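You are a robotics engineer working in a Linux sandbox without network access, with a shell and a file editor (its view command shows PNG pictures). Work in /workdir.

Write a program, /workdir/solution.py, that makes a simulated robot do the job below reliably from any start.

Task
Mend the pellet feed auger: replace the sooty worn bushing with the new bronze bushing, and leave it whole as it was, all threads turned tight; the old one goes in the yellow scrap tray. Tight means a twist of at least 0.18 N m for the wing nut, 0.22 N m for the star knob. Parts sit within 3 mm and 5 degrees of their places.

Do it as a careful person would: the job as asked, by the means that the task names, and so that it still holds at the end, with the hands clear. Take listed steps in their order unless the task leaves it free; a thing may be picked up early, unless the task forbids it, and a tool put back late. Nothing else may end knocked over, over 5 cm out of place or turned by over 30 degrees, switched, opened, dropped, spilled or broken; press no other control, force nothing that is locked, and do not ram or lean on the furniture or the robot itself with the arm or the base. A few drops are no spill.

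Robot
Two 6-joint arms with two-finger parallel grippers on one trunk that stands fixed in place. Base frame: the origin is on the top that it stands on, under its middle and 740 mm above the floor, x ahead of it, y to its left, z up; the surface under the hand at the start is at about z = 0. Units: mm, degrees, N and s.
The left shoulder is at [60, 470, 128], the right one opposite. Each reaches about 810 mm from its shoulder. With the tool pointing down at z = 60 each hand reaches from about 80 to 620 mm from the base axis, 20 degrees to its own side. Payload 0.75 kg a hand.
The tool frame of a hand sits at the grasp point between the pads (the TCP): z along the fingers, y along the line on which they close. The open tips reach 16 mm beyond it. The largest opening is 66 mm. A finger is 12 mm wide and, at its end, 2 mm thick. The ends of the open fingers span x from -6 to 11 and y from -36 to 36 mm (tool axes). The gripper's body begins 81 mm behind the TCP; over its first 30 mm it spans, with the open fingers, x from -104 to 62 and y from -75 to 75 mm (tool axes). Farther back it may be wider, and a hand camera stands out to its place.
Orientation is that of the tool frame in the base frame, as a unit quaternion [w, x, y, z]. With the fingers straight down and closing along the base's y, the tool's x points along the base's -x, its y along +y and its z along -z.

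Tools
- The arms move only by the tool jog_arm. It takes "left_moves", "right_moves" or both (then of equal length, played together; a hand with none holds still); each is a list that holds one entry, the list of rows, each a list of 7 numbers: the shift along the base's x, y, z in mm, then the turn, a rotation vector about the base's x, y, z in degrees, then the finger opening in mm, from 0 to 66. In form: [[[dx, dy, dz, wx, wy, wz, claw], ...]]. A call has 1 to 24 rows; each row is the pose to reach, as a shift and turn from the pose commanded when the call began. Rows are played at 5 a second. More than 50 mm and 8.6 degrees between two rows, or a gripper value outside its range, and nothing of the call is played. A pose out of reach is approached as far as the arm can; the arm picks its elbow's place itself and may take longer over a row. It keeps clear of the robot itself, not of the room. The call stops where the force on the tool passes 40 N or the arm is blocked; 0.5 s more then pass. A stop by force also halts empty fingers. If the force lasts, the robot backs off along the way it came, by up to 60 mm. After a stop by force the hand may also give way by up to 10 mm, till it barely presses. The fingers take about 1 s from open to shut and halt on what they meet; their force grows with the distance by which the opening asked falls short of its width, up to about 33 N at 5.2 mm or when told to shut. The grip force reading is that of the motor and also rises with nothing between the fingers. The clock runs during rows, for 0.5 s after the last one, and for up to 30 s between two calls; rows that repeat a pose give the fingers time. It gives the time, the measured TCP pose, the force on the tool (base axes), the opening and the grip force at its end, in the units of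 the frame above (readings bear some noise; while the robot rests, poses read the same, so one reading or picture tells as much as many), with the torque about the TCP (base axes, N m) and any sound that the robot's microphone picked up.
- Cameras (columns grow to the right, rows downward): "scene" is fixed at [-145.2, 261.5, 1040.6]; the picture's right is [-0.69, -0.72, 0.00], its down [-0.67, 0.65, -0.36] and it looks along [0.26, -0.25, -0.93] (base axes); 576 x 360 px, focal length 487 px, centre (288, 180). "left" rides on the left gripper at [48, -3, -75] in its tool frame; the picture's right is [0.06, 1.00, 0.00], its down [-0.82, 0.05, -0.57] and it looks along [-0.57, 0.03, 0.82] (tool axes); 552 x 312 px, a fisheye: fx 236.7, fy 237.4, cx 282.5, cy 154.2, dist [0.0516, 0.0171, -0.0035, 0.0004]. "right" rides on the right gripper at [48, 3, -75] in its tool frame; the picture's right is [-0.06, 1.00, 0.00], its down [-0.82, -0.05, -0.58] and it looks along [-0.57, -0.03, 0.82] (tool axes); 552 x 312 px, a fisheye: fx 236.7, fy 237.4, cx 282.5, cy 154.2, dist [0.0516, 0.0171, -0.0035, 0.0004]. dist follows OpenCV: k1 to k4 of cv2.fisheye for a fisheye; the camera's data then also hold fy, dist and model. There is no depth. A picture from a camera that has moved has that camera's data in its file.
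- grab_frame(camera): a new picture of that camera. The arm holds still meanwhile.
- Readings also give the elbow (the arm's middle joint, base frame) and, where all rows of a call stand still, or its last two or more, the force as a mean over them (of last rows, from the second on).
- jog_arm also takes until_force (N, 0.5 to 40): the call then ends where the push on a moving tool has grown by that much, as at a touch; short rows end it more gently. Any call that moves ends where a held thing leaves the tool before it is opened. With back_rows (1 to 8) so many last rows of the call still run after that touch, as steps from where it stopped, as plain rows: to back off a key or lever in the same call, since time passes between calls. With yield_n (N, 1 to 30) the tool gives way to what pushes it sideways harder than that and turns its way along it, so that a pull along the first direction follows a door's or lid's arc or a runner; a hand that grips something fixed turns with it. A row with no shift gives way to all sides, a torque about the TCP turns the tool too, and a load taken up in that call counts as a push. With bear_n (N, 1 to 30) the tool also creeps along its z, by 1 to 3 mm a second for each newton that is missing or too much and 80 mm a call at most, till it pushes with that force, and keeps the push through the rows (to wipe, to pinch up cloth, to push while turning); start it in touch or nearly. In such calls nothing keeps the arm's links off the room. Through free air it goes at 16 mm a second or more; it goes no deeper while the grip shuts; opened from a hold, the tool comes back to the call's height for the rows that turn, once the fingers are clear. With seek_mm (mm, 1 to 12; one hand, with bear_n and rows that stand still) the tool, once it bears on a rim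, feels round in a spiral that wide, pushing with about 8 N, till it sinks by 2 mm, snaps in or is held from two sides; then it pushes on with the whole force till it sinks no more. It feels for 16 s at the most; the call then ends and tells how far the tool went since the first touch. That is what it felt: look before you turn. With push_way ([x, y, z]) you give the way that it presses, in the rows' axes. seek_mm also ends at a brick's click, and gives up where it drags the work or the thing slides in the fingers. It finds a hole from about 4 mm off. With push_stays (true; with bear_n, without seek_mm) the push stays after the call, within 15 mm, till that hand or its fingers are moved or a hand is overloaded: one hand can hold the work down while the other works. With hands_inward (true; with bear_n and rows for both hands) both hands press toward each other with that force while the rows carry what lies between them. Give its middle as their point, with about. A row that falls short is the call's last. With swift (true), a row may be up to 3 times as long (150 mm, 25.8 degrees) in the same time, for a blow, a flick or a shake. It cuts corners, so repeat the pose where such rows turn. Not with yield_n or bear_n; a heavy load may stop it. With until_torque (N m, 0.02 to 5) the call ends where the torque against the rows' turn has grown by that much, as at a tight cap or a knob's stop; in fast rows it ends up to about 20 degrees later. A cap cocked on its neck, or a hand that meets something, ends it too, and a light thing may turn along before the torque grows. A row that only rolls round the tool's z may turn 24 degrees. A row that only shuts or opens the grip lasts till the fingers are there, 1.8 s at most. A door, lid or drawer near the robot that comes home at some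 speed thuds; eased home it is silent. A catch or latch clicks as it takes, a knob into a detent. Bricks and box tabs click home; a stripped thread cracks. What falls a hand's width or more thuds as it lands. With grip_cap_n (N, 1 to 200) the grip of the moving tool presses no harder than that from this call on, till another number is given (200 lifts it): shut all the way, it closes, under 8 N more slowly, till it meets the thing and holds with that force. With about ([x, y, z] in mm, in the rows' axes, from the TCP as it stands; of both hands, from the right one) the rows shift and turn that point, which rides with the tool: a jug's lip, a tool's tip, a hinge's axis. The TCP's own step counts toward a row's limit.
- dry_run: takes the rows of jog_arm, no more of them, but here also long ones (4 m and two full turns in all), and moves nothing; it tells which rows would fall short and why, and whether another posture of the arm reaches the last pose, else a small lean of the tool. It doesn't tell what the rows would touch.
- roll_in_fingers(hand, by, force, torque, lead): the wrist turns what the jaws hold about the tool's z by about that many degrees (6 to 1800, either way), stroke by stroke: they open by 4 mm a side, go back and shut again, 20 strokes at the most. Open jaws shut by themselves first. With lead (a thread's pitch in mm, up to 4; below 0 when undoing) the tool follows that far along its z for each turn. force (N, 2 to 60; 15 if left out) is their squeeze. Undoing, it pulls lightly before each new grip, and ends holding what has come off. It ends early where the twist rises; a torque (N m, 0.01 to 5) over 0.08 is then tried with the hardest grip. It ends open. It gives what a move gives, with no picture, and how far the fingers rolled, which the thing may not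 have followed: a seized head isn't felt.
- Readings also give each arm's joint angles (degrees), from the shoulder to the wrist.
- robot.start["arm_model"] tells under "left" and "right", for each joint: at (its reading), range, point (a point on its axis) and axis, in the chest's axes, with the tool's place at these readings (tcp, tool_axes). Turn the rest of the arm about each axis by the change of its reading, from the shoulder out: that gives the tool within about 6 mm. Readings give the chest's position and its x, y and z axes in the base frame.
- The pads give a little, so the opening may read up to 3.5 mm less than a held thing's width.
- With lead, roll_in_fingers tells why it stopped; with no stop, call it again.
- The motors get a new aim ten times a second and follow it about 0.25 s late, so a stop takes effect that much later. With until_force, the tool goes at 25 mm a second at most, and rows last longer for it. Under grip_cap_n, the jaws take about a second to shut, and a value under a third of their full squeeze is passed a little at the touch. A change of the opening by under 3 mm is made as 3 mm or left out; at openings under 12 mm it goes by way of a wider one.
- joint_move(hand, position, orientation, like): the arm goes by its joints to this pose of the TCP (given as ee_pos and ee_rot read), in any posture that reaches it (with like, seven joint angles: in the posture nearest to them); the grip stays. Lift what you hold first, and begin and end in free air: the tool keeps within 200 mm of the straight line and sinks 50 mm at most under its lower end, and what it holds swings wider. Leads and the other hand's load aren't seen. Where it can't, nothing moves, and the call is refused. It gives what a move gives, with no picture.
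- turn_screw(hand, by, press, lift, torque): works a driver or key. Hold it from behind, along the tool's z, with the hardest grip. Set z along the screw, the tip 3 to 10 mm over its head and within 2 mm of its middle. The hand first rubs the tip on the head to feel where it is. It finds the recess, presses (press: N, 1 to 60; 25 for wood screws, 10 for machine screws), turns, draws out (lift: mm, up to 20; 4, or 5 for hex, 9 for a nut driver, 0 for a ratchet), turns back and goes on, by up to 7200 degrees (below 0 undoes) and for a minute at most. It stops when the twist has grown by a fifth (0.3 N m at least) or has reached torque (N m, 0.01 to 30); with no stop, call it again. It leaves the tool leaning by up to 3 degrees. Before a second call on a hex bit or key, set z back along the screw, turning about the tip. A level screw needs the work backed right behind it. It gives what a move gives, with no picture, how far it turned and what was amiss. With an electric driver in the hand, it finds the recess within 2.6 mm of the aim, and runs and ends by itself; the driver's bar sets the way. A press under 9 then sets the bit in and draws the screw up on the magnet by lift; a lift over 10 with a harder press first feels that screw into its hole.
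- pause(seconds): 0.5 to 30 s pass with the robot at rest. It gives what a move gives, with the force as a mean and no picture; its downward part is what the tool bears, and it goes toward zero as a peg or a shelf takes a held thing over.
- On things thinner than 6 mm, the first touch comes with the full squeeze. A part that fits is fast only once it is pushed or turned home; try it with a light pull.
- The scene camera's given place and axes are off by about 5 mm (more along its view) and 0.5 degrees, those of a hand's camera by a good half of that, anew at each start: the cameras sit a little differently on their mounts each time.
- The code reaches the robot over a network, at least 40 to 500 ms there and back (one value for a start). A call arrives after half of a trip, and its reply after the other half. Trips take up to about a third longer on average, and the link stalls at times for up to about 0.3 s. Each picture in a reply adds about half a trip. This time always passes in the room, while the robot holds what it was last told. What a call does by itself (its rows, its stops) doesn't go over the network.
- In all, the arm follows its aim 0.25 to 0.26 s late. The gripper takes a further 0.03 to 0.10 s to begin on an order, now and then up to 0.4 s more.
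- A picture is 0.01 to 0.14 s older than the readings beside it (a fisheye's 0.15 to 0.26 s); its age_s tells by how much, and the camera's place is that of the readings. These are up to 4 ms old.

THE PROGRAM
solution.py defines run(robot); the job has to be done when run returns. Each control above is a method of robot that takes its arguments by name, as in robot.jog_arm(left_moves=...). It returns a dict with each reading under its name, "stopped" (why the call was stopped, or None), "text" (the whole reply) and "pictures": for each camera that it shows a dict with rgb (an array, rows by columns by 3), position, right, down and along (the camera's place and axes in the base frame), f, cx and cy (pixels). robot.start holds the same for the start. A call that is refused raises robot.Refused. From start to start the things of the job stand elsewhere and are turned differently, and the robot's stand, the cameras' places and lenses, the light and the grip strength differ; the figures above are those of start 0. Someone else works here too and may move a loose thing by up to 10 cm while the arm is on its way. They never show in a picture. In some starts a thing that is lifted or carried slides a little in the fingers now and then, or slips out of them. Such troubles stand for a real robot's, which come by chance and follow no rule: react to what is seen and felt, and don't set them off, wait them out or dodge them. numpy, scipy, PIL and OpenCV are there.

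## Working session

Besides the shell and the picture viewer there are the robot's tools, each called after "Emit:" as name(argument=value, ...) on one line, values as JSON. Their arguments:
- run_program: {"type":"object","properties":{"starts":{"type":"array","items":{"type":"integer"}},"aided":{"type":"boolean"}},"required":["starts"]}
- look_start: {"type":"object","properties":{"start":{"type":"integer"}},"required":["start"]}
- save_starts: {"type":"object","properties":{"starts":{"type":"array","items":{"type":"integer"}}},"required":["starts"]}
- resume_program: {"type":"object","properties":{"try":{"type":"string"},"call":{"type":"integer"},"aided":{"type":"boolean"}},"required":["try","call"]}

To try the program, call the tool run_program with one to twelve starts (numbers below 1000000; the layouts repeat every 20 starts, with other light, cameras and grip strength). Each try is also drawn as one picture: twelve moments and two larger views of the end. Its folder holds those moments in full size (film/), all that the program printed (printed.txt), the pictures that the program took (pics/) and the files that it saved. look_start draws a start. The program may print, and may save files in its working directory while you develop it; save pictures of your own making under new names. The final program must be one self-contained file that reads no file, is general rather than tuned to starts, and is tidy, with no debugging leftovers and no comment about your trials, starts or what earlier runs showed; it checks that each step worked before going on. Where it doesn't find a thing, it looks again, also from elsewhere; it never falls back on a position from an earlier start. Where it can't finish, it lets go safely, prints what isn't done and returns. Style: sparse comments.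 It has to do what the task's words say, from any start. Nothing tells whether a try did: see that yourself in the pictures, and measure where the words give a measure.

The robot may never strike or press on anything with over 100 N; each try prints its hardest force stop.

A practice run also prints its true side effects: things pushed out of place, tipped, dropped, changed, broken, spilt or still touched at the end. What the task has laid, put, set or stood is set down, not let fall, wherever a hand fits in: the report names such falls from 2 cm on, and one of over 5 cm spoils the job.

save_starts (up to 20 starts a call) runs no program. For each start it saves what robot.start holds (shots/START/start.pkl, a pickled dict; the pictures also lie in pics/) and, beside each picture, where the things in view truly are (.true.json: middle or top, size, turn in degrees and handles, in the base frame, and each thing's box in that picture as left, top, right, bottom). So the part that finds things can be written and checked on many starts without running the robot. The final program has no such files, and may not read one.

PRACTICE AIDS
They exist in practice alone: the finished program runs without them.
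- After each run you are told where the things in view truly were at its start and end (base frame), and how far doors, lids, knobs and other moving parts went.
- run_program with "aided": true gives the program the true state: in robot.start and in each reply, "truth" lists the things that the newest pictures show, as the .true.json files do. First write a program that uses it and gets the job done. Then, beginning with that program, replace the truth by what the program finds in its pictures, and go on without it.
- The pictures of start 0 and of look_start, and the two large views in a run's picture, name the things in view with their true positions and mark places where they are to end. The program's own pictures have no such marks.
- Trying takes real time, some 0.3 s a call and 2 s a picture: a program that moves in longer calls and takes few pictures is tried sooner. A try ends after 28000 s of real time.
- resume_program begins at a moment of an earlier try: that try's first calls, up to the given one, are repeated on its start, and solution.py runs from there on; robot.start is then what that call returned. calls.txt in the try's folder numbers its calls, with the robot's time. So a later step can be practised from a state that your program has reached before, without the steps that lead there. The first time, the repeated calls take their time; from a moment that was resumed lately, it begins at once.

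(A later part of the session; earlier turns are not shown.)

View /tmp/m.png

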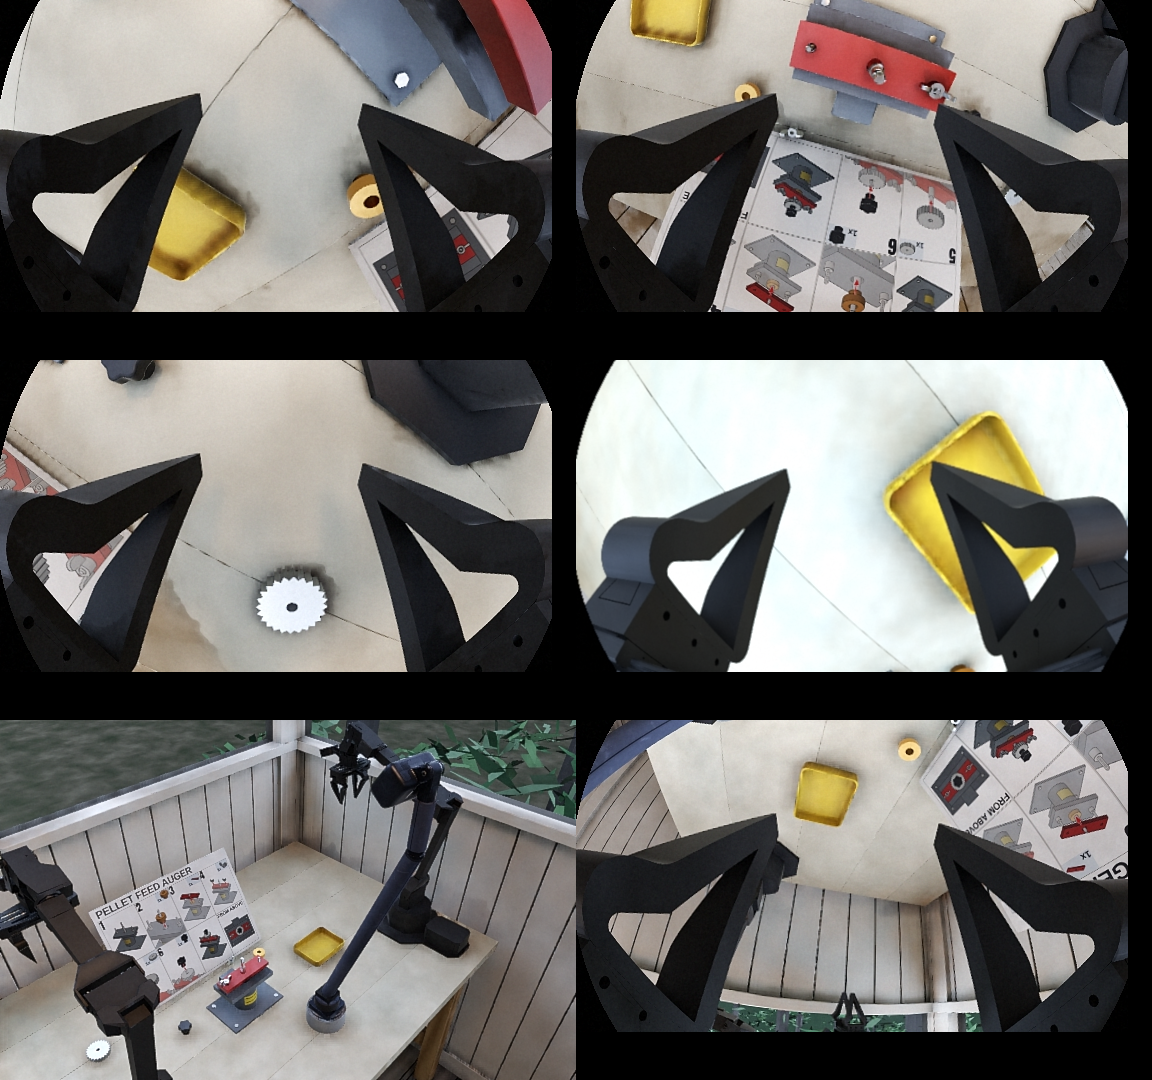

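```bash
cd /workdir; wc -l src/*.py; cat src/10_geom.py src/20_vision.py
```

```text
   148 src/10_geom.py
   281 src/20_vision.py
   142 src/30_model.py
   309 src/40_robot.py
   200 src/50_plan.py
   142 src/60_find.py
   346 src/65_bench.py
   510 src/70_job.py
    11 src/80_run.py
  2089 total
"""Mends the pellet feed auger: strips it, swaps the bushing and builds it up again."""
import collections
import functools
import itertools

import cv2
import numpy as np
from scipy.spatial import KDTree
from scipy.spatial.transform import Rotation

X, Y, Z = np.eye(3)
DOWN = np.diag([-1.0, 1.0, -1.0])


def rot(w):
    return cv2.Rodrigues(np.radians(np.asarray(w, float)))[0]


def rotvec(R):
    return Rotation.from_matrix(R).as_rotvec(degrees=True)


def pose(R=np.eye(3), p=(0, 0, 0)):
    T = np.eye(4)
    T[:3, :3], T[:3, 3] = R, p
    return T


def inv(T):
    return pose(T[:3, :3].T, -T[:3, :3].T @ T[:3, 3])


def carry(T, P):
    return np.asarray(P, float) @ T[:3, :3].T + T[:3, 3]


def carry_all(poses, P):
    return np.asarray(P, float) @ poses[:, :3, :3].transpose(0, 2, 1) + poses[:, None, :3, 3]


def nudge(T, d):
    """T, or a stack of poses, shifted by d[:3] and turned by d[3:] about its own origin, in its parent's axes."""
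    T = np.array(T)
    T[..., :3, :3] = rot(d[3:]) @ T[..., :3, :3]
    T[..., :3, 3] += d[:3]
    return T


def gap(A, B):
    """The nudge that takes B to A."""
    return np.r_[A[:3, 3] - B[:3, 3], rotvec(A[:3, :3] @ B[:3, :3].T)]


def raised(T, dz):
    return pose(p=Z * dz) @ T


def rolled(T, angle):
    return T @ pose(rot(Z * angle))


def upright(p, yaw=0.0):
    return pose(rot(Z * yaw), p)


def hand_pose(p, yaw, lean=0.0):
    """Fingers down at p; a positive lean takes the wrist away from the camera's side."""
    return pose(rot(Z * yaw) @ rot(Y * lean) @ DOWN, p)


def yaw_of(T):
    return np.degrees(np.arctan2(-T[0, 1], T[1, 1]))


def heading(v):
    return np.degrees(np.arctan2(v[1], v[0]))


def tilt_of(T):
    return np.degrees(np.arccos(np.clip(T[2, 2], -1, 1)))


def wrap(a, period=360.0):
    return (a + period / 2) % period - period / 2


def square(reach, step):
    """A grid of shifts in a plane."""
    return np.mgrid[-reach:reach + 1e-6:step, -reach:reach + 1e-6:step].reshape(2, -1).T


def norm(v):
    return float(np.linalg.norm(v))


class Chain:
    """The joint chain of one arm, as the motors read it."""

    def __init__(self, model, chest):
        self.live = [i for i, a in enumerate(model["axis"]) if norm(a) > 0.5]
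        self.at = np.array(model["at"])[self.live]
        self.points = np.array(model["point"])[self.live] + chest
        axes = np.array(model["axis"])[self.live]
        self.axes = axes / np.linalg.norm(axes, axis=1)[:, None]
        self.limits = np.array(model["range"], float)[self.live]
        self.tool = pose(Rotation.from_matrix(np.array(model["tool_axes"]).T).as_matrix(), np.array(model["tcp"]) + chest)
        tool, axes, points = self.links(np.zeros(6))
        self.sense = np.sign(axes[0, 2])
        self.bones = points[2] - points[1], norm(points[4] - points[2]), norm(tool[:3, 3] - points[4])

    def links(self, q):
        """The tool's pose, and each joint's axis and a point on it."""
        R, p, axes, points = np.eye(3), np.zeros(3), np.zeros((6, 3)), np.zeros((6, 3))
        for i, turn in enumerate(q - self.at):
            axes[i], points[i] = R @ self.axes[i], R @ self.points[i] + p
            R = R @ rot(self.axes[i] * turn)
            p = points[i] - R @ self.points[i]
        return pose(R, p) @ self.tool, axes, points

    def forward(self, q):
        return self.links(q)[0]

    def inverse(self, goals):
        """Joint angles for a stack of poses, with the elbow up; one that is too far gets a stretched elbow."""
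        upper, fore, hand = self.bones
        x, y, z = (goals[:, :3, 3] - hand * goals[:, :3, 2] - self.points[1]).T
        crook, upper = np.arctan2(upper[0], upper[2]), norm(upper)
        bend = np.arccos(np.clip((x * x + y * y + z * z - upper ** 2 - fore ** 2) / (2 * upper * fore), -1, 1))
        swing = np.arctan2(y, x)
        stoop = np.arctan2(np.hypot(x, y), z) - np.arctan2(fore * np.sin(bend), upper + fore * np.cos(bend))
        M = Rotation.from_euler("ZY", np.c_[swing, stoop + bend]).inv().as_matrix() @ goals[:, :3, :3]
        return np.degrees(np.c_[self.sense * swing, stoop - crook, bend + crook, self.sense * np.arctan2(M[:, 1, 2], M[:, 0, 2]),
                                np.arccos(np.clip(M[:, 2, 2], -1, 1)), self.sense * np.arctan2(M[:, 2, 1], -M[:, 2, 0])])

    def solve(self, goal, q):
        """Joint angles near q for the goal, or None."""
        q = np.array(q, float)
        for _ in range(25):
            T, axes, points = self.links(q)
            e = gap(goal, T)
            if np.abs(e).max() < 0.01:
                return q
            J = np.vstack([np.radians(np.cross(axes, T[:3, 3] - points).T), axes.T])
            step = np.linalg.solve(J.T @ J + 1e-4 * np.eye(6), J.T @ e)
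            q += step * min(1.0, 25 / np.abs(step[:5]).max())
        return None


FINGER = np.array([(-34, 9, -72), (-22.4, 5.7, -40), (-2, 0, 16), (7.7, 0, 16), (7.7, 2.1, 16), (14.8, 17.4, -20),
                   (20, 19, -24), (20, 75, -24), (0, 95, -60), (-34, 60, -72)])
FINGER_EDGES = [((5.4, 0.06, 15.95), (-2.0, 0.06, 16.02), np.linspace(0.1, 0.75, 6)),
                ((-2.0, 0.06, 16.02), (-22.45, 5.73, -40), np.linspace(0.08, 0.9, 22)),
                ((15.94, 19.81, -25), (7.72, 2.1, 16), np.linspace(0.25, 0.92, 16))]


class View:
    """One picture with its lens."""

    def __init__(self, picture):
        self.rgb = picture["rgb"]
        self.height, self.width = self.rgb.shape[:2]
        self.f = np.array([picture["f"], picture.get("fy", picture["f"])])
        self.c = np.array([picture["cx"], picture["cy"]]) - 0.5
        self.k = picture.get("dist")
        axes = np.array([picture["right"], picture["down"], picture["along"]]).T
        self.read = pose(Rotation.from_matrix(axes).as_matrix(), picture["position"])
        self.pose = self.read
        self.lab = cv2.GaussianBlur(cv2.cvtColor(self.rgb.astype(np.float32) / 255, cv2.COLOR_RGB2LAB), (0, 0), 0.6)
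        self.masked = np.zeros((self.height, self.width), bool)

    def pixels(self, P, camera=None):
        C = carry(inv(self.pose if camera is None else camera), P)
        if self.k is None:
            return C[..., :2] / np.maximum(C[..., 2:], 1e-3) * self.f + self.c
        r = np.hypot(C[..., 0], C[..., 1]) + 1e-9
        t = np.arctan2(r, C[..., 2])
        return C[..., :2] * (t * self.stretch(t) / r)[..., None] * self.f + self.c

    def stretch(self, t):
        t2, k = t * t, self.k
        return 1 + t2 * (k[0] + t2 * (k[1] + t2 * (k[2] + t2 * k[3])))

    def rays(self, uv):
        """Unit rays in the camera's own axes."""
        m = (np.asarray(uv, float) - self.c) / self.f
        r = np.hypot(m[..., 0], m[..., 1]) + 1e-9
        t = np.arctan(r)
        if self.k is not None:
            for _ in range(8):
                t = r / self.stretch(t)
        return np.concatenate([m * (np.sin(t) / r)[..., None], np.cos(t)[..., None]], -1)

    def on_level(self, uv, z):
        d = self.rays(uv) @ self.pose[:3, :3].T
        return self.pose[:3, 3] + d * ((z - self.pose[2, 3]) / np.minimum(d[..., 2:], -1e-3))

    def sample(self, uv, image=None):
        uv = np.atleast_2d(uv).astype(np.float32)
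        flat = uv.reshape(-1, uv.shape[-2], 2)
        out = cv2.remap(self.lab if image is None else image, flat[..., 0], flat[..., 1], cv2.INTER_CUBIC,
                        borderMode=cv2.BORDER_REPLICATE)
        return out.reshape(uv.shape[:-1] + out.shape[2:])

    def clear(self, uv):
        i = np.round(uv).astype(int)
        ok = (i[..., 0] >= 0) & (i[..., 0] < self.width) & (i[..., 1] >= 0) & (i[..., 1] < self.height)
        ok[ok] = ~self.masked[i[ok][:, 1], i[ok][:, 0]]
        return ok

    def mask_fingers(self, mount, opening):
        t = np.linspace(0, 1, 8, endpoint=False)[:, None, None]
        outline = (FINGER + t * (np.roll(FINGER, -1, 0) - FINGER)).transpose(1, 0, 2).reshape(-1, 3) + Y * opening / 2
        mask = np.zeros((self.height, self.width), np.uint8)
        for side in (-1, 1):
            cv2.fillPoly(mask, [np.round(self.pixels(outline * (1, side, 1), mount)).astype(np.int32)], 1)
        rows, cols = np.mgrid[:self.height, :self.width]
        mask[np.hypot(cols - self.c[0], rows - self.c[1]) > 1.13 * self.f[0]] = 1
        mask[[0, -1]] = 1
        self.masked = cv2.dilate(mask, np.ones((5, 5), np.uint8)) > 0

    def project_edges(self, P, along, camera):
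        uv = self.pixels(P, camera)
        t = self.pixels(P + 0.2 * along, camera) - uv
        length = np.linalg.norm(t, axis=1) + 1e-9
        return uv, np.c_[t[:, 1], -t[:, 0]] / length[:, None], length * 5

    def edges_near(self, uv, normal, reach, rising=False):
        """Offsets and strengths of the three strongest edges along each normal."""
        t = np.arange(-reach - 1, reach + 1.1, 0.5)
        line = uv[:, None] + t[None, :, None] * normal[:, None]
        side = np.c_[-normal[:, 1], normal[:, 0]][:, None]
        profile = sum(self.sample(line + k * side) for k in (-1, 0, 1)) / 3
        slope = profile[:, 2:] - profile[:, :-2]
        g = np.maximum(slope[..., 0], 0) if rising else np.linalg.norm(slope, axis=2)
        a, b, c = g[:, :-2], g[:, 1:-1], g[:, 2:]
        peak = np.where((b > a) & (b >= c), b, 0)
        offset = t[2:-2] + 0.25 * (a - c) / np.minimum(a - 2 * b + c, -1e-6)
        best = np.argsort(-peak, 1)[:, :3]
        return np.take_along_axis(offset, best, 1), np.take_along_axis(peak, best, 1)

    def contrasts(self):
        """For each of 12 directions, how much of an edge lies across it at each pixel."""
        gx, gy = (cv2.Sobel(self.lab, cv2.CV_32F, i, 1 - i) / 8 for i in (1, 0))
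        maps = []
        for a in np.arange(12) * np.pi / 12:
            c, s = np.cos(a), np.sin(a)
            g = np.clip(np.linalg.norm(gx * c + gy * s, axis=2) - np.linalg.norm(gy * c - gx * s, axis=2), 0, None)
            g = np.where(self.masked, 0.1, g / (g + 2)).astype(np.float32)
            maps.append(cv2.GaussianBlur(g, (0, 0), 1.5))
        return np.array(maps)

    def contrast(self, P, along, camera, shifts):
        """The mean contrast that these edges meet when moved by each of the shifts, in pixels."""
        uv, normal, _ = self.project_edges(P, along, camera)
        bins = np.round(np.arctan2(normal[:, 1], normal[:, 0]) / np.pi * 12).astype(int) % 12
        x, y = (np.clip(np.round(uv[:, i] + shifts[:, i, None]).astype(int), 0, size - 1) for i, size in enumerate((self.width, self.height)))
        return self.contrasts[bins, y, x].mean(1)

    def best_turn(self, P, along, camera, reach):
        """The turn of the camera, by up to reach pixels, that lays these edges on the most contrast."""
        shifts, middle = square(reach, 1), np.median(self.pixels(P, camera), 0)
        best = shifts[self.contrast(P, along, camera, shifts).argmax()]
        return pose(rot(np.degrees(np.cross(self.rays(middle + best), self.rays(middle)))))


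class Solid:
    """An upright prism: a round one, or one over a polygon. Plain solids hide edges but offer none."""

    def __init__(self, z0, z1, centre=(0, 0), radius=None, outline=None, plain=False, bore=0.0, rims=(0, 1), uprights=True):
        self.z, self.centre, self.radius, self.bore = (z0, z1), np.array(centre, float), radius, bore
        self.outline = None if outline is None else np.array(outline, float) + self.centre
        self.plain, self.rims, self.uprights = plain, rims, uprights

    def edges(self, eye, step):
        points, along = [], []

        def line(a, b):
            a, b = np.array(a, float), np.array(b, float)
            n = max(1, round(norm(b - a) / step))
            points.append(a + (np.arange(n)[:, None] + 0.5) / n * (b - a))
            along.append(np.tile((b - a) / norm(b - a), (n, 1)))

        def circle(radius, z):
            a = np.linspace(0, 2 * np.pi, max(12, int(2 * np.pi * radius / step)), endpoint=False)
            points.append(np.c_[self.centre + radius * np.c_[np.cos(a), np.sin(a)], 0 * a + z])
            along.append(np.c_[-np.sin(a), np.cos(a), 0 * a])

        for z in (self.z[i] for i in self.rims):
            if self.outline is None:
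                circle(self.radius, z)
            else:
                for a, b in zip(self.outline, np.roll(self.outline, -1, 0)):
                    line((*a, z), (*b, z))
        if self.bore:
            circle(self.bore, self.z[int(eye[2] > self.z[0])])
        corners = self.outline
        if corners is None:
            d = eye[:2] - self.centre
            a = np.arctan2(d[1], d[0]) + np.array([-1, 1]) * np.arccos(min(1, self.radius / (norm(d) + 1e-6)))
            corners = self.centre + self.radius * np.c_[np.cos(a), np.sin(a)]
        elif self.radius:
            facing = np.linalg.det(np.stack([np.roll(corners, -1, 0) - corners, eye[:2] - corners], 1)) > 0
            corners = corners[facing != np.roll(facing, 1)]
        for c in corners if self.uprights else ():
            line((*c, self.z[0]), (*c, self.z[1]))
        return np.vstack(points), np.vstack(along)

    def points(self, step=6.0):
        """Points all over its walls and its top."""
        if self.outline is None:
            a = np.linspace(0, 2 * np.pi, max(8, int(2 * np.pi * self.radius / step)), endpoint=False)
            rim = self.centre + self.radius * np.c_[np.cos(a), np.sin(a)]
        else:
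            rim = np.vstack([np.linspace(a, b, 1 + int(norm(b - a) / step), endpoint=False)
                             for a, b in zip(self.outline, np.roll(self.outline, -1, 0))])
        top = np.mgrid[rim[:, 0].min():rim[:, 0].max():step * 1.5, rim[:, 1].min():rim[:, 1].max():step * 1.5].reshape(2, -1).T
        if self.outline is None:
            top = top[np.linalg.norm(top - self.centre, axis=1) < self.radius]
        levels = np.linspace(*self.z, 2 + int((self.z[1] - self.z[0]) / step / 2))
        return np.vstack([np.c_[xy, np.full(len(xy), z)] for xy, z in [(top, self.z[1]), *((rim, z) for z in levels)]])

    def hides(self, P, eye, skin=0.3):
        D = eye - P
        D = np.where(np.abs(D) < 1e-6, 1e-6, D)
        a, b = (self.z[0] + skin - P[:, 2]) / D[:, 2], (self.z[1] - skin - P[:, 2]) / D[:, 2]
        near, far = np.maximum(np.minimum(a, b), 0), np.minimum(np.maximum(a, b), 1)
        if self.radius is None:
            a = (self.outline.min(0) + skin - P[:, :2]) / D[:, :2]
            b = (self.outline.max(0) - skin - P[:, :2]) / D[:, :2]
            return np.minimum(far, np.maximum(a, b).min(1)) > np.maximum(near, np.minimum(a, b).max(1))
        o = P[:, :2] - self.centre
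        A, B = (D[:, :2] ** 2).sum(1), (o * D[:, :2]).sum(1)
        root = np.sqrt(np.maximum(B * B - A * ((o * o).sum(1) - (self.radius - skin) ** 2), 0))
        return np.minimum(far, (root - B) / A) > np.maximum(near, (-root - B) / A)


class Wire:
    """An edge that hides nothing."""

    plain = False

    def __init__(self, points):
        self.points = np.array(points, float)

    def edges(self, eye, step):
        along = np.gradient(self.points, axis=0)
        return self.points, along / np.linalg.norm(along, axis=1)[:, None]

    def hides(self, P, eye, skin):
        return np.zeros(len(P), bool)


def ring(radius, z0, z1, centre=(0, 0), **options):
    """A round solid of which only the top rim shows."""
    return Solid(z0, z1, centre, radius, rims=(1,), uprights=False, **options)


def block(x0, x1, y0, y1, z0, z1, **options):
    return Solid(z0, z1, outline=[(x0, y0), (x1, y0), (x1, y1), (x0, y1)], **options)


def lobed(count, radius, depth, points):
    a = np.linspace(0, 2 * np.pi, count * points, endpoint=False)
    return (radius - depth * (1 - np.cos(count * a)) / 2)[:, None] * np.c_[np.cos(a), np.sin(a)]


def rounded(x, y, radius):
    a = np.radians([0, 45, 90])
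    corner = np.c_[x - radius + radius * np.cos(a), y - radius + radius * np.sin(a)]
    return np.vstack([corner, corner[::-1] * (-1, 1), -corner, corner[::-1] * (1, -1)])


def seen_edges(view, solids, camera, others=(), step=2.0):
    """Edge points of the solids that this camera sees; others are (solids, their pose in the same frame)."""
    eye = camera[:3, 3]
    P, along = (np.vstack(a) for a in zip(*(s.edges(eye, step) for s in solids if not s.plain)))
    uv, normal, length = view.project_edges(P, along, camera)
    ok = view.clear(uv) & (length > 0.2)
    for shape, T in [(solids, np.eye(4)), *others]:
        local, local_eye = carry(inv(T), P), carry(inv(T), eye)
        for s in shape:
            ok &= ~s.hides(local, local_eye, 0.3 if shape is solids else -0.5)
    return P[ok], along[ok]


def fit_edges(view, edges, camera_at, prior, reaches, noise=1.2, rising=False, start=0.0):
    """Fits the parameters d of camera_at(d) so that edges(camera) meet the picture's.

    Gives d, its covariance, the share of edge points that were met, and their number."""
    d, weight = np.zeros(len(prior)) + start, np.linalg.inv(prior)
    spread, share, count = prior, 0.0, 0
    for reach in reaches:
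        camera = camera_at(d)
        P, along = edges(camera)
        if len(P) < 8:
            return d, prior, 0.0, 0
        uv, normal, _ = view.project_edges(P, along, camera)
        offset, strength = view.edges_near(uv, normal, reach, rising)
        w = np.clip((strength - 1) / 5, 0, 1) / (1 + (offset / max(reach / 3, 0.6)) ** 2) ** 2
        e, w = offset[np.arange(len(P)), w.argmax(1)], w.max(1)
        J = np.array([((view.pixels(P, camera_at(d + 0.01 * unit)) - uv) * normal).sum(1) * 100 for unit in np.eye(len(d))]).T
        spread = np.linalg.inv(J.T @ (J * w[:, None]) / noise ** 2 + weight)
        d = d + spread @ (J.T @ (w * e) / noise ** 2 - weight @ d)
        share, count = float(np.mean((np.abs(e) < 0.9) & (w > 0.08))), len(P)
    return d, spread, share, count


def fit_part(view, shape, guess, spread, reaches, others=(), camera=None, step=1.5):
    """The pose near the guess at which the shape's edges meet the picture's, and the share that do."""
    camera = view.pose if camera is None else camera
    around = [(solids, inv(guess) @ T) for solids, T in others]
    d, _, share, _ = fit_edges(view, lambda eye: seen_edges(view, shape, eye, around, step),
                               lambda d: inv(nudge(guess, d)) @ camera, spread, reaches, 0.8)
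    return nudge(guess, d), share


def slide_into_place(views, shape, guess, shifts):
    """The guess, slid by that one of the level shifts with which the shape's edges meet the most contrast, and that contrast."""
    shifts, score = np.c_[shifts, np.zeros(len(shifts))], np.zeros(len(shifts))
    for view in views:
        camera = inv(guess) @ view.pose
        P, along = seen_edges(view, shape, camera)
        if len(P) >= 8:
            middle = carry(guess, P.mean(0))
            score += view.contrast(P, along, camera, view.pixels(middle + shifts) - view.pixels(middle))
    return pose(p=shifts[score.argmax()]) @ guess, score.max()
```

```bash
cd /workdir; cat src/30_model.py src/40_robot.py
```

```text
def cloud(solids):
    return np.vstack([s.points() for s in solids])


class Kind:
    """How a part looks and is held: pinch is the pads' height over its foot, period the turn between like grips.

    For a part that has tipped over, fallen gives the pinch and width, sides the edges, rests the tilts and spins."""

    def __init__(self, edges, bulk, pinch, width, period, pitch=0.0, travel=0.0, fallen=None, sides=None, rests=()):
        self.edges, self.bulk, self.points = edges, bulk, cloud(bulk)
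        self.low, self.high = self.points.min(0), self.points.max(0)
        self.pinch, self.width, self.period, self.pitch, self.travel = pinch, width, period, pitch, travel
        self.fallen, self.sides, self.rests = fallen or (pinch, width), sides or edges, [(0, 0), *rests]

    def shape(self, tilt):
        return self.sides if tilt > 30 else self.edges

    def grip(self, T):
        """The pinch, the width and the opening to come with, for the part at T."""
        pinch, width = self.fallen if tilt_of(T) > 30 else (self.pinch, self.width)
        return pinch, width, min(66.0, width + 20)

    def laid(self, tilt, spin=0.0):
        """Its pose on the table when tilted so far, with its pinch over the origin."""
        T = pose(rot(Y * tilt) @ rot(Z * spin))
        body = cloud([s for s in self.bulk if s.radius] or self.bulk)
        return nudge(T, np.r_[-self.grip(T)[0] * T[0, 2], 0, -carry(T, body)[:, 2].min(), 0, 0, 0])

    def middle(self, T):
        return carry(T, Z * self.high[2] / 2)

    def floor(self, T):
        return carry(T, self.points)[:, 2].min()

    def holds(self, T, step, lean, along, cant):
        """Poses of a hand, in the frame of the part at T, that leans so far ahead and cants so far sideways."""
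        pinch, tilt, turns = self.grip(T)[0], tilt_of(T), np.arange(0, 360, step)
        if tilt < 30:
            lift = (abs(lean) / 15 if self.pitch else max(-lean, 0) / 11) + abs(cant) / 3
            point = pose(rot(X * cant), (along, 0, pinch + lift))
            hands = [T @ point @ hand_pose((0, 0, 0), turn, lean) for turn in turns]
        else:
            point, lowest = carry(T, Z * pinch), max(self.floor(T), 0) + 5 + abs(lean) / 12
            point[2] = point[2] if point[2] > lowest + 3 else lowest
            yaws = yaw_of(T) + turns if tilt > 150 else heading(T[:3, 2]) + np.array([0, 180])
            hands = [hand_pose(point, yaw, lean) for yaw in yaws]
        return inv(T) @ np.array(hands) @ pose(p=-Z * PADS)

    def rough_holds(self, T):
        """For each heading: an opening, poses of a hand that gets the part at T between its fingers at all, and their costs."""
        points, long = carry(T, self.points), self.high[0] > 33
        for turn in range(0, 360, 15):
            yaw = heading(T[:3, 0] if long or tilt_of(T) % 170 < 10 else T[:3, 2]) + turn
            width, hands, costs = np.ptp(points @ rot(Z * yaw)[:, 1]), [], []
            opening = min(66.0, round(width) + 18)
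            for lean, cant, along in itertools.product(range(-48, 49, 12), range(-24, 25, 8), (0, 28, -28, 55, -55) if long else (0,)):
                hand = hand_pose(self.middle(T) + along * T[:3, 0], yaw, lean) @ pose(rot(X * cant)) @ pose(p=-Z * PADS)
                hand = raised(hand, max(points[:, 2].min(), 0) + 1.5 - carry(hand, fingertips(opening))[:, 2].min())
                if carry(hand, Z * 16)[2] < points[:, 2].max() - 3:
                    hands.append(hand)
                    costs.append(abs(lean) / 20 + abs(cant) / 8 + abs(along) / 20 + width / 25 + 1.5 * (turn % 90 > 0))
            if hands and (width < 60 or long and width < 80):
                yield opening, np.array(hands), np.array(costs)


def fingertips(opening):
    return [(x, y * opening / 2, 16) for x in (-2, 7.7) for y in (-1, 1)]


PADS = 12.0  # how far beyond the TCP the pads pinch
# The auger's frame: origin on the table under the shaft, x along the plate. Its chute may be on either side.
STUD = 55.0
STUD_THREAD, STUD_TOP, SHOULDER, SHAFT_THREAD, SHAFT_TOP = 116.0, 128.0, 136.0, 150.0, 164.0
HOUSING = [block(-85.4, 85.4, -60.3, 60.3, 0, 4), Solid(4, 80, radius=30.5, rims=()), block(-70, 70, -36, 36, 80, 94),
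           block(-23.1, 23.1, -74.5, 74.5, 20, 61.3, plain=True), ring(10.4, 93, 94),
           *(ring(4.7, 4, 9.5, (70.2 * i, 45.2 * j)) for i in (-1, 1) for j in (-1, 1)),
           *(ring(6.85, 94, 106, (STUD * i, 0)) for i in (-1, 1)),
           *(Solid(106, STUD_TOP, (STUD * i, 0), 3, plain=True) for i in (-1, 1)),
           Solid(94, SHOULDER, radius=6, plain=True), Solid(SHOULDER, SHAFT_TOP, radius=4, plain=True)]
HOUSING_POINTS = cloud(HOUSING)
SEATED_PLATE = block(-70, 70, -20, 20, 106, 116)
TRAY = [ring(None, 0, 25, outline=rounded(64.5, 49.5, 8))]
TRAY_POINTS = cloud([block(-65, 65, -50, -45, 0, 25), block(-65, 65, 45, 50, 0, 25),
                     block(-65, -60, -50, 50, 0, 25), block(60, 65, -50, 50, 0, 25)])
TRAY_FLOOR = 4.0
# The robot's post and its two bases, and a wall that may stand at either end of the table.
FIXTURES = np.vstack([cloud([Solid(0, 30, radius=45), Solid(0, 150, radius=25)]),
                      *(Solid(0, z, (60, y), r).points(10) for y in (-470, 470) for z, r in ((30, 100), (170, 50))),
                      list(itertools.product(range(0, 640, 20), (-605, 605), range(15, 500, 30)))])
# How each is spotted from afar: a colour, the level and half sizes of its patch, and the shape.
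AUGER_MARK = "red", 113, (70, 20), HOUSING + [SEATED_PLATE]
TRAY_MARK = "yellow", 15, (65, 50), TRAY

ARC = np.radians(np.linspace(20, 170, 12))
WING = np.array([(7.3, 3.3), (14, 6.5), (17, 12.5), (16.5, 17.5), (14, 19.7), (9.5, 19.7), (7.3, 17.5), (6.7, 11)])
WING = np.vstack([np.linspace(a, b, 3, endpoint=False) for a, b in zip(WING, WING[1:])])
BUSHING = Kind([Solid(12, 24, radius=17, bore=6.4), Solid(0, 12, radius=10, bore=6.4, rims=(0,))],
               [Solid(12, 24, radius=17), Solid(0, 12, radius=10)], 19, 32, 15,
               fallen=(18, 32), rests=((60, 0), (90, 0), (180, 0)))
PLATE = Kind([block(-70, 70, -20, 20, 0, 10), ring(6.8, 0, 10), *(ring(3.45, 0, 10, (STUD * i, 0)) for i in (-1, 1))],
             [block(-70, 70, -20, 20, 0, 10)], 6.5, 39.5, 180)
NUT = Kind([ring(7.04, 0, 11, bore=3.1),
            *(Wire(np.c_[i * (12 + 5.1 * np.cos(ARC)), 0 * ARC + 1.76 * j, 13.6 + 6.2 * np.sin(ARC)]) for i in (-1, 1) for j in (-1, 1))],
           [Solid(0, 11, radius=7), block(-17, 17, -2, 2, 4, 20)], 7.5, 12.5, 180, pitch=1.0, travel=6.3,
           fallen=(13.6, 32), rests=((90, 72), (90, 90), (90, 108), (117, 90)),
           sides=[Solid(0, 11, radius=6.6), *(Wire(np.insert(WING * (i, 1), 1, 0, 1)) for i in (-1, 1))])
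GEAR = Kind([ring(24, 0, 14, outline=lobed(24, 28, 3.6, 2), bore=4.3)], [Solid(0, 14, radius=28)], 7.5, 53.2, 15,
            fallen=(7, 53.2), sides=[Solid(0, 14, radius=24, outline=lobed(24, 28, 3.6, 2), bore=4.3)], rests=((90, 0),))
KNOB = Kind([ring(14, 15, 28.5, outline=lobed(6, 16.85, 3.05, 10)), Solid(0, 15, radius=8, plain=True)],
            [Solid(16, 28.5, radius=16.5), Solid(0, 16, radius=8.5)], 20.5, 30, 60, pitch=1.25, travel=8.0,
            fallen=(21.7, 31), rests=((68, 30), (90, 30), (180, 0)),
            sides=[Solid(16.2, 28.5, radius=15, outline=lobed(6, 16.5, 3.6, 10)), Solid(0, 16.2, radius=8.6, bore=4, rims=(0,))])


class Part:
    """One part. Its pose is in the auger's frame while it is on its pin, else in the base frame, or None if not known.

    Its gates are the heights at which it may catch on its way down the pin, each with the play that it has there."""

    def __init__(self, name, kind, seat, gates, colour=None, pinned=True):
        self.name, self.kind, self.seat, self.gates, self.colour = name, kind, upright(seat), gates, colour
        self.top = gates[0][0]
        self.pinned, self.pose, self.last_seen = pinned, self.seat if pinned else None, None
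        self.lifted_at, self.threaded, self.aloft = 0.0, False, False

    def height(self):
        """How far above its seat it is on its pin."""
        return self.pose[2, 3] - self.seat[2, 3]

    def put_on(self, height, yaw):
        self.pinned, self.pose = True, upright(self.seat[:3, 3] + Z * np.clip(height, 0, self.kind.travel), yaw)

    def tilt(self):
        """How it lies, or lay before it was lifted."""
        return self.lifted_at if self.pose is None else tilt_of(self.pose)

    def lose(self, T, slipped=False):
        self.pinned, self.threaded, self.pose, self.last_seen = False, False, None, T[:3, 3]
        self.aloft = slipped or T[2, 3] > 60


class Trouble(Exception):
    pass


class Calibration:
    """Kalman filter for the auger's place and, per arm, joint offsets, camera mount, base and local error."""

    def __init__(self):
        arm = np.r_[0.6, 0.6, 0.6, 2.5, 2.5, 2.5, [3.0] * 3, [0.35] * 3, [1.5] * 3, [0.4] * 3, [0.1] * 3]
        self.x = np.zeros(3 + 2 * len(arm))
        self.P = np.diag(np.r_[1.0, 1.0, 1.0, arm, arm] ** 2)
        self.first = {"left": 3, "right": 3 + len(arm)}
        self.local_spread = arm[15:] ** 2

    def auger(self, x=None):
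        x = self.x if x is None else x
        return upright((x[0], x[1], 0), x[2])

    def suppose(self, T):
        """Starts anew from a rough place of the auger."""
        self.x[:3] = *T[:2, 3], yaw_of(T)
        self.P[:3], self.P[:, :3] = 0, 0
        self.P[:3, :3] = np.diag([22.0, 22.0, 5.0]) ** 2

    def age(self, hand, distance):
        """The local error fades as the hand moves on."""
        i = np.arange(15, 21) + self.first[hand]
        keep = np.exp(-distance / 150)
        self.x[i] *= keep
        self.P[i] *= keep
        self.P[:, i] *= keep
        self.P[i, i] += (1 - keep ** 2) * self.local_spread + self.local_spread * 0.05

    def observe(self, predict, fit):
        """predict(x) gives a camera pose; fit(pose, covariance) gives its correction and covariance, or None."""
        T = predict(self.x)
        H = np.array([gap(predict(self.x + 0.01 * unit), T) * 100 for unit in np.eye(len(self.x))]).T
        S = H @ self.P @ H.T + np.diag([0.1] * 3 + [0.03] * 3) ** 2
        found = fit(T, S)
        if found is None:
            return False
        d, spread = found
        K = self.P @ H.T @ np.linalg.inv(S)
        step = K @ d
        self.x = self.x + step
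        self.x = self.x + K @ (H @ step - gap(predict(self.x), T))
        self.P = self.P - K @ (S - spread) @ K.T
        return True


class Arm:
    """One arm, moved in true poses: the readings corrected by the calibration."""

    # Short of the robot's own body, of a wall behind the shoulder, of the stretched elbow and of the wrist's flip.
    LIMITS = np.array([(-76, 76), (-18, 68), (27, 170), (-120, 120), (9, 123.5), (-171, 171)])
    HOME = np.array([0.0, -12, 80, 0, 112, 0])
    EASE = np.array([1.5, 5, 22, 10, 10, 10])
    FRICTION = np.array([0.15, 0.25, 0.55, 0.22, 0.28, 0.25])

    def __init__(self, robot, name, calibration):
        self.robot, self.name, self.cal = robot, name, calibration
        start = robot.start
        self.chain = Chain(start["arm_model"][name], np.array(start["chest position"]))
        self.shoulder = self.chain.points[1]
        self.side = np.sign(self.shoulder[1])
        self.take(start)
        self.lens = inv(self.chain.forward(self.q)) @ View(start["pictures"][name]).read
        self.claw = 66.0
        self.learned = np.zeros((2, 6))
        self.lag = self.band(self.q).mean(0)
        self.adrift, self.calibrated = True, False
        self.load, self.grasp, self.width, self.shunned = None, None, 0.0, []
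        self.last_look = self.tool

    def take(self, reply):
        w, x, y, z = reply[self.name + "_ee_rot"]
        read = pose(Rotation.from_quat([x, y, z, w]).as_matrix(), reply[self.name + "_ee_pos"])
        coarse = np.array(reply[self.name + "_joint angles"])[self.chain.live]
        fine = self.chain.solve(read, coarse)
        self.q = coarse if fine is None else fine
        self.opening = reply[self.name + "_opening"]
        self.twist = -np.dot(reply[self.name + "_torque"], read[:3, 2])
        return reply

    def errors(self, x=None):
        first = self.cal.first[self.name]
        return (self.cal.x if x is None else x)[first:first + 21]

    def tool_at(self, q, x=None):
        e = self.errors(x)
        return nudge(self.chain.forward(q + e[:6]), e[15:] + np.r_[e[12:15], 0, 0, 0])

    def mount(self, x=None):
        return nudge(self.lens, self.errors(x)[6:12])

    @property
    def tool(self):
        return self.tool_at(self.q)

    def as_read(self, goal):
        e = self.errors()
        return nudge(goal, -e[15:] - np.r_[e[12:15], 0, 0, 0])

    def joints(self, goal, q):
        """The joint readings near q that put the true tool at the goal, or None."""
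        q = self.chain.solve(self.as_read(goal), q + self.errors()[:6])
        return None if q is None else q - self.errors()[:6]

    def postures(self, goals):
        return self.chain.inverse(self.as_read(goals)) - self.errors()[:6]

    def reach(self, goal, spare=0.0):
        """The joint readings for the goal, or None if they are beyond the limits."""
        q = self.postures(goal[None])[0]
        return q if self.strain(q) <= 1 + spare else None

    def strain(self, q):
        """0 well within the joints' limits, 1 at the nearest one."""
        return np.maximum(0, (1 - np.minimum(q - self.LIMITS[:, 0], self.LIMITS[:, 1] - q) / self.EASE).max(-1))

    def band(self, q):
        """Command less reading of each joint as it turns down and as it turns up: its sag, less and plus its friction."""
        T, axes, points = self.chain.links(q)
        masses, load = np.array([points[2], points[4], T[:3, 3]]), np.zeros(6)
        for i in (1, 2):
            load[i] = axes[i] @ np.cross((0.6, 0.6, 0.4) @ (masses - points[i]), Z) / 500
        friction = self.FRICTION + (0, 0.5 * abs(load[1]), 0, 0, 0, 0)
        return 0.92 * load + np.array([-friction, friction]) + self.learned

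    def send(self, rows, claw=None, **options):
        """Plays rows and keeps track of how far the command leads the joints."""
        claws = np.broadcast_to(self.claw if claw is None else claw, len(rows))
        poses = [np.eye(4), *(nudge(np.eye(4), row) for row in rows)]
        if any(norm(d[:3]) > 49 or norm(d[3:]) > 8.4 for d in map(gap, poses[1:], poses)):
            options["swift"] = True
        moves = [[float(v) for v in (*row, c)] for row, c in zip(rows, claws)]
        aim = nudge(self.chain.forward(self.q + self.lag), rows[-1])
        reply = self.take(self.robot.jog_arm(**{self.name + "_moves": [moves]}, **options))
        self.claw = float(claws[-1])
        if "left the tool" in reply["text"]:
            self.width = np.inf
        q = self.chain.solve(aim, self.q)
        if q is None or reply["stopped"] or "out of reach" in reply["text"]:
            self.lag, self.adrift = self.band(self.q).mean(0), True
        else:
            self.lag = q - self.q
        return reply

    def resync(self):
        """In free air: orders the pose that the arm is in, so that the command is known again."""
        aim = self.q + self.band(self.q).mean(0)
        T = self.chain.forward(aim)
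        x, y, z, w = Rotation.from_matrix(T[:3, :3]).as_quat().tolist()
        try:
            self.take(self.robot.joint_move(hand=self.name, position=T[:3, 3].tolist(), orientation=[w, x, y, z]))
        except self.robot.Refused:
            return
        self.lag, self.adrift = aim - self.q, False

    def rest(self, seconds=0.5):
        before = self.q
        self.take(self.robot.pause(seconds=seconds))
        self.lag = self.lag + before - self.q

    def play(self, targets, claw=None, eager=1.0, learn=0.0, **options):
        """Plays joint targets, each joint led by its friction in the way that it goes. In free air it can learn that lead."""
        start, q, rows = self.chain.forward(self.q + self.lag), self.q, []
        low, high = self.band(q)
        way = np.clip(2 * (self.lag - low) / np.maximum(high - low, 0.1) - 1, -1, 1)
        for new in targets:
            way = np.clip(way + (new - q) * 14, -1, 1)
            q = new
            low, high = self.band(q)
            rows.append(gap(self.chain.forward(q + (low + high + (high - low) * way * eager) / 2), start))
        reply = self.send(rows, claw, **options)
        if learn and not self.adrift:
            shares = np.clip([0.5 - way, 0.5 + way], 0, 1)
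            self.learned = np.clip(self.learned + learn * shares * np.clip(q - self.q, -0.5, 0.5), -0.7, 0.7)
        return reply

    def follow(self, goals, claw=None, **options):
        targets = [self.q]
        for goal in goals:
            targets.append(self.joints(goal, targets[-1]))
            if targets[-1] is None:
                raise Trouble("a pose is out of reach")
        return self.play(targets[1:], claw, **options)

    def move(self, goal, speed=15.0, claw=None, **options):
        """Goes straight to the goal, by so many mm a row."""
        here = self.tool
        d = gap(goal, here)
        n = int(np.clip(np.ceil(max(norm(d[:3]) / speed, norm(d[3:]) / 7)), 1, 24))
        return self.follow([nudge(here, d * (i + 1) / n) for i in range(n)], claw, **options)

    def travel(self, way, claw=None):
        """Goes through these joint poses, with a soft start and end."""
        way = np.vstack([self.q, way])
        shifts = np.linalg.norm(np.diff([self.tool_at(q)[:3, 3] for q in way], axis=0), axis=1)
        turns = np.abs(np.diff(way, axis=0))
        rows = np.r_[0, np.cumsum(np.c_[shifts / 30, turns / (6, 6, 6, 6, 6, 13), turns.sum(1) / 17].max(1) + 1e-6)]
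        t = np.linspace(0, 1, int(np.ceil(rows[-1])) + 1)[1:]
        t = (t - 0.4 * np.sin(2 * np.pi * t) / (2 * np.pi)) * rows[-1]
        targets = np.transpose([np.interp(t, rows, joint) for joint in way.T])
        for first in range(0, len(targets), 24):
            reply = self.play(targets[first:first + 24], claw, learn=0.25)
            if reply["stopped"]:
                break
        return reply

    def settle(self, goal, side=0.7, height=1.5, tries=3):
        for _ in range(tries):
            e = gap(goal, self.tool)
            if norm(e[:2]) < side and abs(e[2]) < height and norm(e[3:]) < 1:
                return
            self.move(goal, 8, learn=0.6)

    def arrive(self, goal, side=0.8, height=1.0):
        """As settle, for a pose that nothing should keep the hand from."""
        self.settle(goal, side, height, 4)
        e = gap(goal, self.tool)
        if norm(e[:2]) > 3.5 or abs(e[2]) > 4.5:
            self.adrift = True
            raise Trouble("the fingers are held up")

    def approach(self, goal):
        self.move(goal, 10, learn=0.6)
        self.arrive(goal)

    def grip(self, claw):
        return self.send([np.zeros(6)], claw)

    def take_up(self, part, grasp):
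        self.load, self.grasp, self.width = part, grasp, self.opening
        part.lifted_at, part.pose, part.pinned = part.tilt(), None, False

    def has_lost(self):
        """Whether the load has gone; the fingers may have shut on a pin instead."""
        return self.load is not None and self.opening < max(2, self.width - 12)

    def release(self):
        """Stops pushing, then opens the fingers a little."""
        self.play([self.q, self.q], (self.claw, min(66, self.opening + 14)), eager=0)

    def look(self):
        self.rest()
        view = View(self.robot.grab_frame(camera=self.name)["pictures"][self.name])
        q = self.chain.solve(view.read @ inv(self.lens), self.q)
        view.q, view.opening = self.q if q is None else q, self.opening
        moved = gap(self.tool, self.last_look)
        self.cal.age(self.name, norm(moved[:3]) + norm(moved[3:]))
        self.last_look = self.tool
        self.place(view)
        return view

    def camera(self, view, x=None):
        return self.tool_at(view.q, x) @ self.mount(x)

    def place(self, view):
        view.pose = self.camera(view)
        view.tool = self.tool_at(view.q)
        view.mask_fingers(self.mount(), view.opening)

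    def fit_fingers(self, view):
        """Finds the camera's true place on the hand from the outline of the open fingers."""
        points, along = [], []
        for side in (-1, 1):
            for a, b, t in FINGER_EDGES:
                a, b = ((np.array(v) + Y * view.opening / 2) * (1, side, 1) for v in (a, b))
                points.append(a + t[:, None] * (b - a))
                along.append(np.tile(-side * (b - a) / norm(b - a), (len(t), 1)))
        edges = np.vstack(points), np.vstack(along)

        def fit(T, S):
            normal = view.project_edges(*edges, T)[1]
            shifts = np.mgrid[-11:12, -11:12, -11:12].reshape(3, -1).T * np.sqrt(np.diag(S)[:3]) / 3
            uv = view.pixels(edges[0] - shifts[:, None], T)
            finger, beside = (view.sample(uv + k * normal)[..., 0] for k in (-2, 2))
            shift = shifts[np.clip(beside - finger, 0, 35).sum(1).argmax()]
            d, spread, share, _ = fit_edges(view, lambda _: edges, lambda d: nudge(T, d), S, (5, 5, 4, 3, 2, 2), 0.6,
                                            rising=True, start=np.r_[shift, 0, 0, 0])
            return (d, spread + np.diag([0.15] * 3 + [0.0] * 3) ** 2) if share > 0.7 else None

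        ok = self.cal.observe(self.mount, fit)
        self.place(view)
        return ok

    def fit_auger(self, view, shape, others=(), wide=False, guess=None):
        """Corrects the calibration by the auger's edges; others are (solids, pose in the auger's frame)."""
        def edges(camera):
            return seen_edges(view, shape, camera, others, 2.5)

        def fit(T, S):
            start = T if guess is None else guess
            for reach in (32, 6) if wide else ():
                P, along = edges(start)
                if len(P) < 60:
                    return None
                start = start @ view.best_turn(P, along, start, reach)
            reaches = (9, 9, 7, 7, 5, 5, 4, 3, 3, 2, 2, 2) if wide else (4, 3, 3, 2, 2)
            d, spread, view.share, view.count = fit_edges(view, edges, lambda d: nudge(start, d), S, reaches)
            return (gap(nudge(start, d), T), spread) if view.share > 0.55 and view.count > 60 else None

        view.share = view.count = 0
        ok = self.cal.observe(lambda x: inv(self.cal.auger(x)) @ self.camera(view, x), fit)
        self.place(view)
        return ok
```

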